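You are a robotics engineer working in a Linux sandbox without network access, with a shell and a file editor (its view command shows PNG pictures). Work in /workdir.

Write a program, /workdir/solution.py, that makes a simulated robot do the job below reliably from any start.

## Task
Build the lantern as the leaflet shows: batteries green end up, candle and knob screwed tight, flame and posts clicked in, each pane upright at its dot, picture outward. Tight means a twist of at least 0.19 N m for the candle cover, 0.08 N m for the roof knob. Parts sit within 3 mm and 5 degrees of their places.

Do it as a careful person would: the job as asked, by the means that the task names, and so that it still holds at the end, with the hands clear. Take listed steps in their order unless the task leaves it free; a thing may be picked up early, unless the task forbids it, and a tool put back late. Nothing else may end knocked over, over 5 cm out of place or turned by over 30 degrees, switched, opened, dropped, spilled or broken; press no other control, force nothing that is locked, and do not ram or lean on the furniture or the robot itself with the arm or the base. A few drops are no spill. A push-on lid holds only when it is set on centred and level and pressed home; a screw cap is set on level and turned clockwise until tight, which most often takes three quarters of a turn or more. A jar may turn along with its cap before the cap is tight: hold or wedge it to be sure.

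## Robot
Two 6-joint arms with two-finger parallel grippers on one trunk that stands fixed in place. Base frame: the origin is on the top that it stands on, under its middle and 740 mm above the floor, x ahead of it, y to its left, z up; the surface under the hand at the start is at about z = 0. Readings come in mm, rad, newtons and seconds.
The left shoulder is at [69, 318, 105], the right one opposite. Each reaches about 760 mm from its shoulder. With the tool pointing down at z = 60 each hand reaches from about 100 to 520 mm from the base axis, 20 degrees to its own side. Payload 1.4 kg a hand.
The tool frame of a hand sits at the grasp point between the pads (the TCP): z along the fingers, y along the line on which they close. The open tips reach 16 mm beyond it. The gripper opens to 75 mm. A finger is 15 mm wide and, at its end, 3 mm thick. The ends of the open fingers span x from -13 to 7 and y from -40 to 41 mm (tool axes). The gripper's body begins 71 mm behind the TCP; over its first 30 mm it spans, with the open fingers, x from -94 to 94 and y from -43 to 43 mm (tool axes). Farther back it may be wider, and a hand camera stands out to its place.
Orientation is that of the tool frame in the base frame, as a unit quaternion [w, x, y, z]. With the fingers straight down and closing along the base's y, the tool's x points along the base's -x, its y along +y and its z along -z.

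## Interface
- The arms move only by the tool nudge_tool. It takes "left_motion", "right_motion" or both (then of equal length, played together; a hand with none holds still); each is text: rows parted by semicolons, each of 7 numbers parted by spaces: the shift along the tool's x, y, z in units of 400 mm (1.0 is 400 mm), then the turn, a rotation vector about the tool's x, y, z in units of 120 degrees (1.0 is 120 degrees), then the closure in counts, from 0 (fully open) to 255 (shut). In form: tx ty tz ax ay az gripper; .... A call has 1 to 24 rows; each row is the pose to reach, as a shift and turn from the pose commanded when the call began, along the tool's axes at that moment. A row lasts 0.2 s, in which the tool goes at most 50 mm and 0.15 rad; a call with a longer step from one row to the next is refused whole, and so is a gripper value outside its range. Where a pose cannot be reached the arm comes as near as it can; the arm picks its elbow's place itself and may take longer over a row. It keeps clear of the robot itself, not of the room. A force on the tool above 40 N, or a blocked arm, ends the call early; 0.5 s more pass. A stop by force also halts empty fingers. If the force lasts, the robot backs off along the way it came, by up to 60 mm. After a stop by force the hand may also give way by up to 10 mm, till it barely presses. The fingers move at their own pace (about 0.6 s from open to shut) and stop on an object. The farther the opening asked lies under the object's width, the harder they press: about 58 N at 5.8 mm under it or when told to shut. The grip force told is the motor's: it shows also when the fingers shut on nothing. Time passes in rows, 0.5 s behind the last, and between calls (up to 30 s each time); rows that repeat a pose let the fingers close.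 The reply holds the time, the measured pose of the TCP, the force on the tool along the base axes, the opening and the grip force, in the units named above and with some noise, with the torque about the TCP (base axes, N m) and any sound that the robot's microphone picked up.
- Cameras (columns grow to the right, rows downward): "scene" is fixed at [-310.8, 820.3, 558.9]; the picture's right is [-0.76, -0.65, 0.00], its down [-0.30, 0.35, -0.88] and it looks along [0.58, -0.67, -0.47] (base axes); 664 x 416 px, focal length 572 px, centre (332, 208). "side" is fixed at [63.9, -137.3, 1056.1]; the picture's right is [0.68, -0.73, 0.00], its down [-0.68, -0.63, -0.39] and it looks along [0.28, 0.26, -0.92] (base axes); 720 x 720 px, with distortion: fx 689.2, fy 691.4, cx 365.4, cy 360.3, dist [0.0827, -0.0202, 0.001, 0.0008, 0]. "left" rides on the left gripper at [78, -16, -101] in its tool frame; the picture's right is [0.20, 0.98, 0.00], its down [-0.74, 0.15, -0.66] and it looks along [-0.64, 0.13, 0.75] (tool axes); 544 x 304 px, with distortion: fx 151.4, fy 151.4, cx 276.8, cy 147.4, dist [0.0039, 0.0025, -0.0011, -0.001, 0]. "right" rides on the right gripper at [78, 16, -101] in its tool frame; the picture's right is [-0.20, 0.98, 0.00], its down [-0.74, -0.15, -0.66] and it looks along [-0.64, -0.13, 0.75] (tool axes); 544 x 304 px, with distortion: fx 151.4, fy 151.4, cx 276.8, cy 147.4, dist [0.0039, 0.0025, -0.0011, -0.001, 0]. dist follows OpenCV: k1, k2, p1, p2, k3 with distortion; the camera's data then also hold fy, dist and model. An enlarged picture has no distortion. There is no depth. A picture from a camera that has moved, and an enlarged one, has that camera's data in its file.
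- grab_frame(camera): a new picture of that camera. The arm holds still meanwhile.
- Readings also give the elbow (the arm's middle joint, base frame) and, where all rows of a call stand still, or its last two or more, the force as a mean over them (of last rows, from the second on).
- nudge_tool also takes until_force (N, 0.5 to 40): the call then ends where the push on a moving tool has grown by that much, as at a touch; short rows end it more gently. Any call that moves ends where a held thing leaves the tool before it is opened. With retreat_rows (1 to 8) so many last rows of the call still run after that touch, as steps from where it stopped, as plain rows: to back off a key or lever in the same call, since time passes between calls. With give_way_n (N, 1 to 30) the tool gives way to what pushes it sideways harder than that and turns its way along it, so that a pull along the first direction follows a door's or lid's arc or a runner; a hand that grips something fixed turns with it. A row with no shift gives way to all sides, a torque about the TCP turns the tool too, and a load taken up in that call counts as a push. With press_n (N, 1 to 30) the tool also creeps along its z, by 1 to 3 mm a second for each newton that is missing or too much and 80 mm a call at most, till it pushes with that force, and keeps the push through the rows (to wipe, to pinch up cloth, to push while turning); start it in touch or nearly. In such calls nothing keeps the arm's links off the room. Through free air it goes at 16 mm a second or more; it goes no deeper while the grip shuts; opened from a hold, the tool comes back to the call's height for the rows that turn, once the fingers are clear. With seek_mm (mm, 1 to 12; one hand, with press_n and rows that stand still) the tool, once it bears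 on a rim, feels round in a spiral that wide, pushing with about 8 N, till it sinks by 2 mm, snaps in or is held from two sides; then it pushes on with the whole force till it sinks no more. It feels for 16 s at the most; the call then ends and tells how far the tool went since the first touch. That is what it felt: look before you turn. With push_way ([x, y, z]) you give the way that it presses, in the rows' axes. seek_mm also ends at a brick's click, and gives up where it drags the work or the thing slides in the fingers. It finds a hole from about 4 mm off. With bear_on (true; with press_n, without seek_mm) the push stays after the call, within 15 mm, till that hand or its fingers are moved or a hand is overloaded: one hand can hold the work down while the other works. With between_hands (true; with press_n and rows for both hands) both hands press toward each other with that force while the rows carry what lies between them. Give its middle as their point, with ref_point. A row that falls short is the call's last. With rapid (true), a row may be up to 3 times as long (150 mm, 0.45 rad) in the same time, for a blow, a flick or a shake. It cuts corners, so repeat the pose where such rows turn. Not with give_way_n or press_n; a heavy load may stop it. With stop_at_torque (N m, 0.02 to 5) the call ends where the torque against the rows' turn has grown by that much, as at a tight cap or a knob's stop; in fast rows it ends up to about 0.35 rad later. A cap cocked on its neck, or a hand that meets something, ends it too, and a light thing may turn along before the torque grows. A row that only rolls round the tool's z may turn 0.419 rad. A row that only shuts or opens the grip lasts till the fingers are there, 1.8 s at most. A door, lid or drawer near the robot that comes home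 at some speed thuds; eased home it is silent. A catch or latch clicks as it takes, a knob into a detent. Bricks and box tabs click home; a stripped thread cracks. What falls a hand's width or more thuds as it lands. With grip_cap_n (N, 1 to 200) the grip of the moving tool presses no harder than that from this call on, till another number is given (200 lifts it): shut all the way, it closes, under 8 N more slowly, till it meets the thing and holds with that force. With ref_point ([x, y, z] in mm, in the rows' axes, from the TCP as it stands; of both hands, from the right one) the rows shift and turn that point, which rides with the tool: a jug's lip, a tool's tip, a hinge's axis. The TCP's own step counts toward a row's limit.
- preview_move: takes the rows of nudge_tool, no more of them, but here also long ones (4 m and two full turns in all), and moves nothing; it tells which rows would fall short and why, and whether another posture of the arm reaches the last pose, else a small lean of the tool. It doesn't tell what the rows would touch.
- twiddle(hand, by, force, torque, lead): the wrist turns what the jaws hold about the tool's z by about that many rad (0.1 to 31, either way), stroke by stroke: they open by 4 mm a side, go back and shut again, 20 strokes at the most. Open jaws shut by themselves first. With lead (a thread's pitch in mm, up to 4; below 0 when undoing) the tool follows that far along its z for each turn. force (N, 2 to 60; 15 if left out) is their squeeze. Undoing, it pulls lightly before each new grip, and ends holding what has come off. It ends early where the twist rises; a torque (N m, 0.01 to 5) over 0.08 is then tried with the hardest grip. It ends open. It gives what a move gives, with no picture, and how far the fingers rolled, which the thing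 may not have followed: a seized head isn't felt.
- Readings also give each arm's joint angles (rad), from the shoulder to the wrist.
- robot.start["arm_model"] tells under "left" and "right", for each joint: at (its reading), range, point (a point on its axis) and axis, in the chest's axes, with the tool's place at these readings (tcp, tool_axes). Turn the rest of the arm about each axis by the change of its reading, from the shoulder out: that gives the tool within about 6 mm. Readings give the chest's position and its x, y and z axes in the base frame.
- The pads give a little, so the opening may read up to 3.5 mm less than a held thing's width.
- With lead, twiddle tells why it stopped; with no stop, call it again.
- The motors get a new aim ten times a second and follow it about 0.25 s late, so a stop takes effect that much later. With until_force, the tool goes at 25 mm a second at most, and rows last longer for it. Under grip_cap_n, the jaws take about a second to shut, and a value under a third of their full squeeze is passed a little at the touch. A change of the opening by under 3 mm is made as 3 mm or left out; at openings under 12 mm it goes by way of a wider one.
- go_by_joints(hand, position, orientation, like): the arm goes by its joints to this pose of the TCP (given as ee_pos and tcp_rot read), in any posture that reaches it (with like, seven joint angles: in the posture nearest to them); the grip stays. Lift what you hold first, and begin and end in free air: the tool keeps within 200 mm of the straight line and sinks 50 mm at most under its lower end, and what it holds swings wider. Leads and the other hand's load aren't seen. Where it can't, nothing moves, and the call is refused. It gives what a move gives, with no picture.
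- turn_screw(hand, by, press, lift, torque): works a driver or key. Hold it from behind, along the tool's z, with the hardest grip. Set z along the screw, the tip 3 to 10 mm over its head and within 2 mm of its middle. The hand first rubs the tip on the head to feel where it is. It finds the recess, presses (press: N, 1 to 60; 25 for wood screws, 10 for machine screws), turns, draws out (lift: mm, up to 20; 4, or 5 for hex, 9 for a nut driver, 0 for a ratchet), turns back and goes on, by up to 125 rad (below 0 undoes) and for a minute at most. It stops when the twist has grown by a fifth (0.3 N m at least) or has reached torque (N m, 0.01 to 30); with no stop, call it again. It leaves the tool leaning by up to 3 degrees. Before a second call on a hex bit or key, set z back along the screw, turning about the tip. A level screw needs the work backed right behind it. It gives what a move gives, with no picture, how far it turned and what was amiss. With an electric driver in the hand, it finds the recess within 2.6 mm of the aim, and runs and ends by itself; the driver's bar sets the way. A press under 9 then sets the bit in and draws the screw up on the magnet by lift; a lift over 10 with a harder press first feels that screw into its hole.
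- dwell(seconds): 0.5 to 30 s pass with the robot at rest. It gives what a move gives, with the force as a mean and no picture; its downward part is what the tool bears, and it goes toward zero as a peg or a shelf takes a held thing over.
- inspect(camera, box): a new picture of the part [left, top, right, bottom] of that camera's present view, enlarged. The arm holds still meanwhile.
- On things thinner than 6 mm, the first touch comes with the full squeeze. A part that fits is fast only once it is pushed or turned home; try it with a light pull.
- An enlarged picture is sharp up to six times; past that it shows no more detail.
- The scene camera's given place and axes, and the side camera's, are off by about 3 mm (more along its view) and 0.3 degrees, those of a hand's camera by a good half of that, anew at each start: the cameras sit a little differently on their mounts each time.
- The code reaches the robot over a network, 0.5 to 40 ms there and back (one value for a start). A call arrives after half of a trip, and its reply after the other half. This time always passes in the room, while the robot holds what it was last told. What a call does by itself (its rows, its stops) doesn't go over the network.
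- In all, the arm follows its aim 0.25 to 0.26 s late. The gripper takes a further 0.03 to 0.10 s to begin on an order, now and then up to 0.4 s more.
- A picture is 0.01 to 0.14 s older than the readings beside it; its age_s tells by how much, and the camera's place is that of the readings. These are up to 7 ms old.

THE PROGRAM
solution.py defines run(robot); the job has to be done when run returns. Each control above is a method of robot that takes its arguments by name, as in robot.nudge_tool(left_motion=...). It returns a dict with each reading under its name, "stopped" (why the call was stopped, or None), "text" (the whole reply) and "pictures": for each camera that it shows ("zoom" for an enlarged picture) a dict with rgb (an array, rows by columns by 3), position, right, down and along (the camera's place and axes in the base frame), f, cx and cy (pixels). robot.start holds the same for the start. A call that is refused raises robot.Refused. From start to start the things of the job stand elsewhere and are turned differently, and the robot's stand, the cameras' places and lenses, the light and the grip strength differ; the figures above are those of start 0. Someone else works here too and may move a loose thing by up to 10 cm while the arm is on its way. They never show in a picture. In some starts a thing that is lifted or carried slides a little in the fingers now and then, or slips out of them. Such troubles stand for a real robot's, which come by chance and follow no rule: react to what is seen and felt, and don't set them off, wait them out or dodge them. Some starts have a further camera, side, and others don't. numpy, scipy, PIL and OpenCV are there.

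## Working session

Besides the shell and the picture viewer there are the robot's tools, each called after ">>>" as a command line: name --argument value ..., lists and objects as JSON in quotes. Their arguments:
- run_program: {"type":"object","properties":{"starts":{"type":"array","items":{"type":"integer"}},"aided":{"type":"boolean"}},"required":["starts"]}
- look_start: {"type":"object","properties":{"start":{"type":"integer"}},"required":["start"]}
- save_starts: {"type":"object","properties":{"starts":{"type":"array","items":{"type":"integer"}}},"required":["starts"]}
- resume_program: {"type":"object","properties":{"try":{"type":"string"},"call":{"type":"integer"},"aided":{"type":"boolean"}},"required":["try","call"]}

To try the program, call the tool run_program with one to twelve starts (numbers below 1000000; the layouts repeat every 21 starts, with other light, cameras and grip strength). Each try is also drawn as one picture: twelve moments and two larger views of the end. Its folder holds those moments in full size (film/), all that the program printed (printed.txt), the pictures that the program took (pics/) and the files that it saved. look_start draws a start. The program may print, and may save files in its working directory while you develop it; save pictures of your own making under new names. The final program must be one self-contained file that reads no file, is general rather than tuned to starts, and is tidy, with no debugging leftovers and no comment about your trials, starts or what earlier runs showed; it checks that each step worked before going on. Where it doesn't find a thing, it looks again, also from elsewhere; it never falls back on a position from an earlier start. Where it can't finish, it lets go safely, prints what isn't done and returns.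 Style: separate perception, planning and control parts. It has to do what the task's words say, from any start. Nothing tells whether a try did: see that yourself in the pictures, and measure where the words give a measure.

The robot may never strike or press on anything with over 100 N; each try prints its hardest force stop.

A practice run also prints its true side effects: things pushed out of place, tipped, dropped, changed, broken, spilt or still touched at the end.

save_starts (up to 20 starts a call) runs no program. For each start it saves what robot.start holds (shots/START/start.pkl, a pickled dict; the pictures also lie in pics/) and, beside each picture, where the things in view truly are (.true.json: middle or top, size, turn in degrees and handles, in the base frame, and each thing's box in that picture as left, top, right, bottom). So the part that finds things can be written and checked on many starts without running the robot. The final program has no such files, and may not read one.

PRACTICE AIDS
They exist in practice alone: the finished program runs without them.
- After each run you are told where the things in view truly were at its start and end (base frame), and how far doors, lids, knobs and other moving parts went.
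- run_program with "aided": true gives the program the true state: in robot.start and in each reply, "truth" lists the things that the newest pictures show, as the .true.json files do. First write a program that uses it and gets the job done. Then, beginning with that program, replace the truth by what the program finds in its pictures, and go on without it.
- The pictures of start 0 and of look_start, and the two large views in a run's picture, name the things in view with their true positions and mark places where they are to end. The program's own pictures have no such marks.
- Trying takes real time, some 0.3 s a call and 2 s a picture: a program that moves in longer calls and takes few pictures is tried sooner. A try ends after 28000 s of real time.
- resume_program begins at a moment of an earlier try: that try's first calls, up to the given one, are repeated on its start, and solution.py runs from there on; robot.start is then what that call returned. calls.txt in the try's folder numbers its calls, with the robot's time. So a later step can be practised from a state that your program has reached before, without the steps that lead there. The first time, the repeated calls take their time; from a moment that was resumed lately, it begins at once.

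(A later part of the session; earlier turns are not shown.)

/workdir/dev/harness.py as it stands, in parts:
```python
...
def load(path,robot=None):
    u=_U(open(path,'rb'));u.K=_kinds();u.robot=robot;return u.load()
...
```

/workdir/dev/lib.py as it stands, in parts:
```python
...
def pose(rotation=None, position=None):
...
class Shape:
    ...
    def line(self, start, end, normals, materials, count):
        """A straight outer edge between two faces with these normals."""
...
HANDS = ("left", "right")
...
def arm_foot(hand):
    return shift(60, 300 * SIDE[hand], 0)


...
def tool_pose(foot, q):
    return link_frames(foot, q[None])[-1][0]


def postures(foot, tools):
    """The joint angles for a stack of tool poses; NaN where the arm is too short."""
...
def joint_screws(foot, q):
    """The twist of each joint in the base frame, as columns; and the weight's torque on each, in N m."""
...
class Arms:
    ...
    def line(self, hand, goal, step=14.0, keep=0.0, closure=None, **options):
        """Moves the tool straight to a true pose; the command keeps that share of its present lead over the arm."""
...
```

```bash
cd /workdir/dev && cat > fr.py <<'E'
import pickle,numpy as np,cv2
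from lib import *
np.set_printoptions(precision=1,suppress=True,linewidth=200)
D=pickle.load(open('/workdir/runs/019_start0/D.pkl','rb'))
im=np.full((600,1500,3),255,np.uint8)
for r,h in enumerate(HANDS):
    d=[x for x in D if x[0]==h];A=np.array([x[2] for x in d])*1e3;Q=np.array([x[3] for x in d])*1e3;Q2=np.array([x[4] for x in d])*1e3;n=np.array([x[1] for x in d])
    print(h,'creep',np.abs(Q2-Q).max(0), 'tau',joint_screws(arm_foot(h),Q[0]/1e3)[1])
    for j in range(6):
        best=min((np.sqrt(np.mean((np.clip(Q2[:-1,j],A[1:,j]-hi,A[1:,j]-lo)-Q[1:,j])**2)),lo,hi) for lo in np.arange(-20,10,.25) for hi in np.arange(lo,20,.25))
        print(j,np.array(best))
        for k in range(1,len(A)):
            x=A[k,j]-Q2[k-1,j];y=Q[k,j]-Q2[k-1,j]
            cv2.circle(im,(int(125+250*j+4*x),int(150+300*r-5*y)),2,{1:(0,0,255),3:(0,160,0),6:(255,0,0)}[n[k]],-1)
        cv2.line(im,(125+250*j,300*r),(125+250*j,300*r+300),(0,0,0))
        for t in(-20,-10,10,20): cv2.line(im,(125+250*j+4*t,145+300*r),(125+250*j+4*t,155+300*r),(0,0,0))
    # joints from pose vs joint readings
    P=np.array([postures(arm_foot(h),pose(Rotation.from_quat(np.roll(x[6],-1)).as_matrix(),x[5]))[0] for x in d])*1e3
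    print('pose-vs-joint',(P-Q2).mean(0),(P-Q2).std(0)); print(np.unique(Q[:,1].round(1)))
cv2.imwrite('/workdir/view/fr.png',im)
E
python3 fr.py
```

```text
left creep [2. 2. 0. 0. 0. 0.] tau [ 0.  -3.3 -5.2 -0.3  0.  -0. ]
0 [2.6 0.  2.8]
1 [ 2.2 -4.2  1.5]
2 [ 2.2 -2.   2.8]
3 [ 2.  -2.5  1.8]
4 [ 2.6 -1.5  2.5]
5 [ 2.9 -1.   3.2]
pose-vs-joint [-0.2  0.1 -0.3  0.3 -0.2 -0.2] [1.  1.  0.9 0.9 1.2 1. ]
[-227. -225. -220. -218. -216. -215. -209. -208. -206. -204. -202. -201. -199. -197. -195. -194. -192. -190. -188. -187. -185. -183. -180. -178. -176.]
right creep [2. 2. 0. 4. 1. 2.] tau [ 0.  -5.7 -5.4 -0.6 -0.  -0. ]
0 [ 1.9 -1.2  1.5]
1 [ 2.3 -2.2  3.2]
2 [ 3.1 -1.5  0.5]
3 [ 3.1 -2.2  0.5]
4 [ 2.8 -2.2  1.5]
5 [ 2.2 -1.   1.2]
pose-vs-joint [-0.1  0.1 -0.2  0.2  0.2  0.2] [0.8 1.1 1.4 1.4 1.1 1. ]
[-3. -2.  0.  2.  3.  5.  7.  9. 10. 12. 14. 17. 19. 21. 23. 24. 28. 30. 31. 33. 35. 37. 38. 40. 42. 44. 45. 47. 51. 59.]
```

View /workdir/view/fr.png

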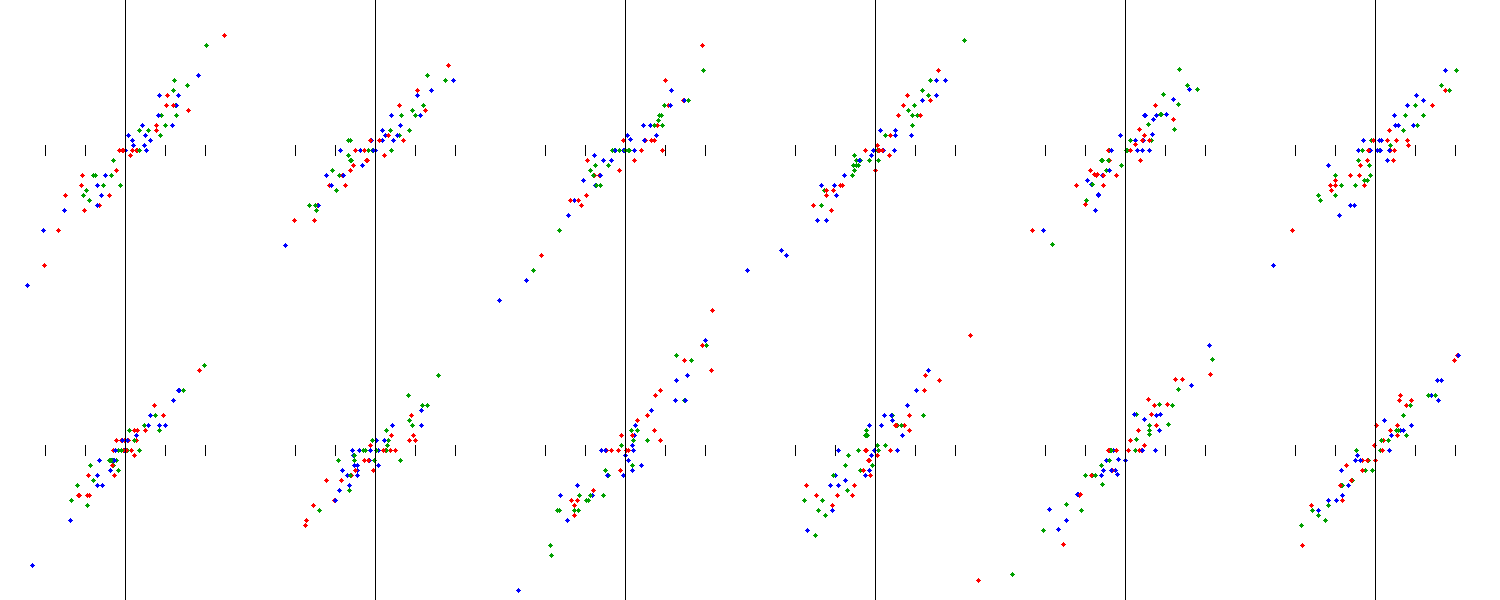

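```bash
cd /workdir/dev && cat > fr.py <<'E'
import pickle,numpy as np,cv2
from lib import *
np.set_printoptions(precision=2,suppress=True,linewidth=200)
D=pickle.load(open('/workdir/runs/019_start0/D.pkl','rb'))
im=np.full((800,1500,3),255,np.uint8)
for r,h in enumerate(HANDS):
    d=[x for x in D if x[0]==h];A=np.array([x[2] for x in d])*1e3;Q=np.array([x[3] for x in d])*1e3;Q2=np.array([x[4] for x in d])*1e3;n=np.array([x[1] for x in d])
    E=np.array([tool_pose(arm_foot(h),x[4])[:3,3]-x[5] for x in d]);print('fk-pos',E.mean(0),E.std(0))
    E=np.array([tool_pose(arm_foot(h),x[2])[:3,3]-x[5] for x in d]);print('aim-pos',E.mean(0),E.std(0))
    R=Q-A;print('res',R.mean(0),R.std(0),'autocorr',np.array([np.corrcoef(R[1:,j],R[:-1,j])[0,1] for j in range(6)]));print(np.corrcoef(R.T))
    for j in range(6):
        for k in range(1,len(A)):
            c={1:(0,0,255),3:(0,160,0),6:(255,0,0)}[n[k]]
            cv2.circle(im,(int(125+250*j+3*(Q[k,j]-Q[:,j].mean())),int(100+400*r-8*R[k,j])),2,c,-1)
            cv2.circle(im,(int(125+250*j+4*(A[k,j]-A[k-1,j])),int(300+400*r-8*R[k,j])),2,c,-1)
        cv2.line(im,(250*j,0),(250*j,800),(0,0,0))
cv2.imwrite('/workdir/view/fr.png',im)
E
python3 fr.py
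```

```text
fk-pos [ 0.02  0.   -0.05] [0.24 0.19 0.21]
aim-pos [0.13 0.25 0.15] [0.69 0.67 0.88]
res [-1.35  1.25 -0.32  0.17 -0.55 -0.89] [2.86 3.36 3.14 2.78 3.18 3.55] autocorr [ 0.02 -0.01  0.21  0.19 -0.01  0.18]
[[ 1.   -0.11  0.09 -0.04  0.59  0.44]
 [-0.11  1.   -0.36  0.32 -0.15 -0.05]
 [ 0.09 -0.36  1.   -0.45  0.08 -0.06]
 [-0.04  0.32 -0.45  1.   -0.04  0.17]
 [ 0.59 -0.15  0.08 -0.04  1.    0.53]
 [ 0.44 -0.05 -0.06  0.17  0.53  1.  ]]
fk-pos [-0.04  0.02 -0.01] [0.25 0.23 0.3 ]
aim-pos [0.21 0.2  0.07] [0.61 0.56 1.  ]
res [ 0.27 -0.26  0.21  0.99  0.13 -0.16] [2.23 3.25 3.34 3.42 3.4  2.5 ] autocorr [ 0.25 -0.15  0.15  0.05  0.2   0.2 ]
[[ 1.    0.11 -0.07  0.08  0.62  0.13]
 [ 0.11  1.   -0.51  0.37  0.05  0.2 ]
 [-0.07 -0.51  1.   -0.76 -0.06  0.06]
 [ 0.08  0.37 -0.76  1.    0.04 -0.05]
 [ 0.62  0.05 -0.06  0.04  1.    0.2 ]
 [ 0.13  0.2   0.06 -0.05  0.2   1.  ]]
```

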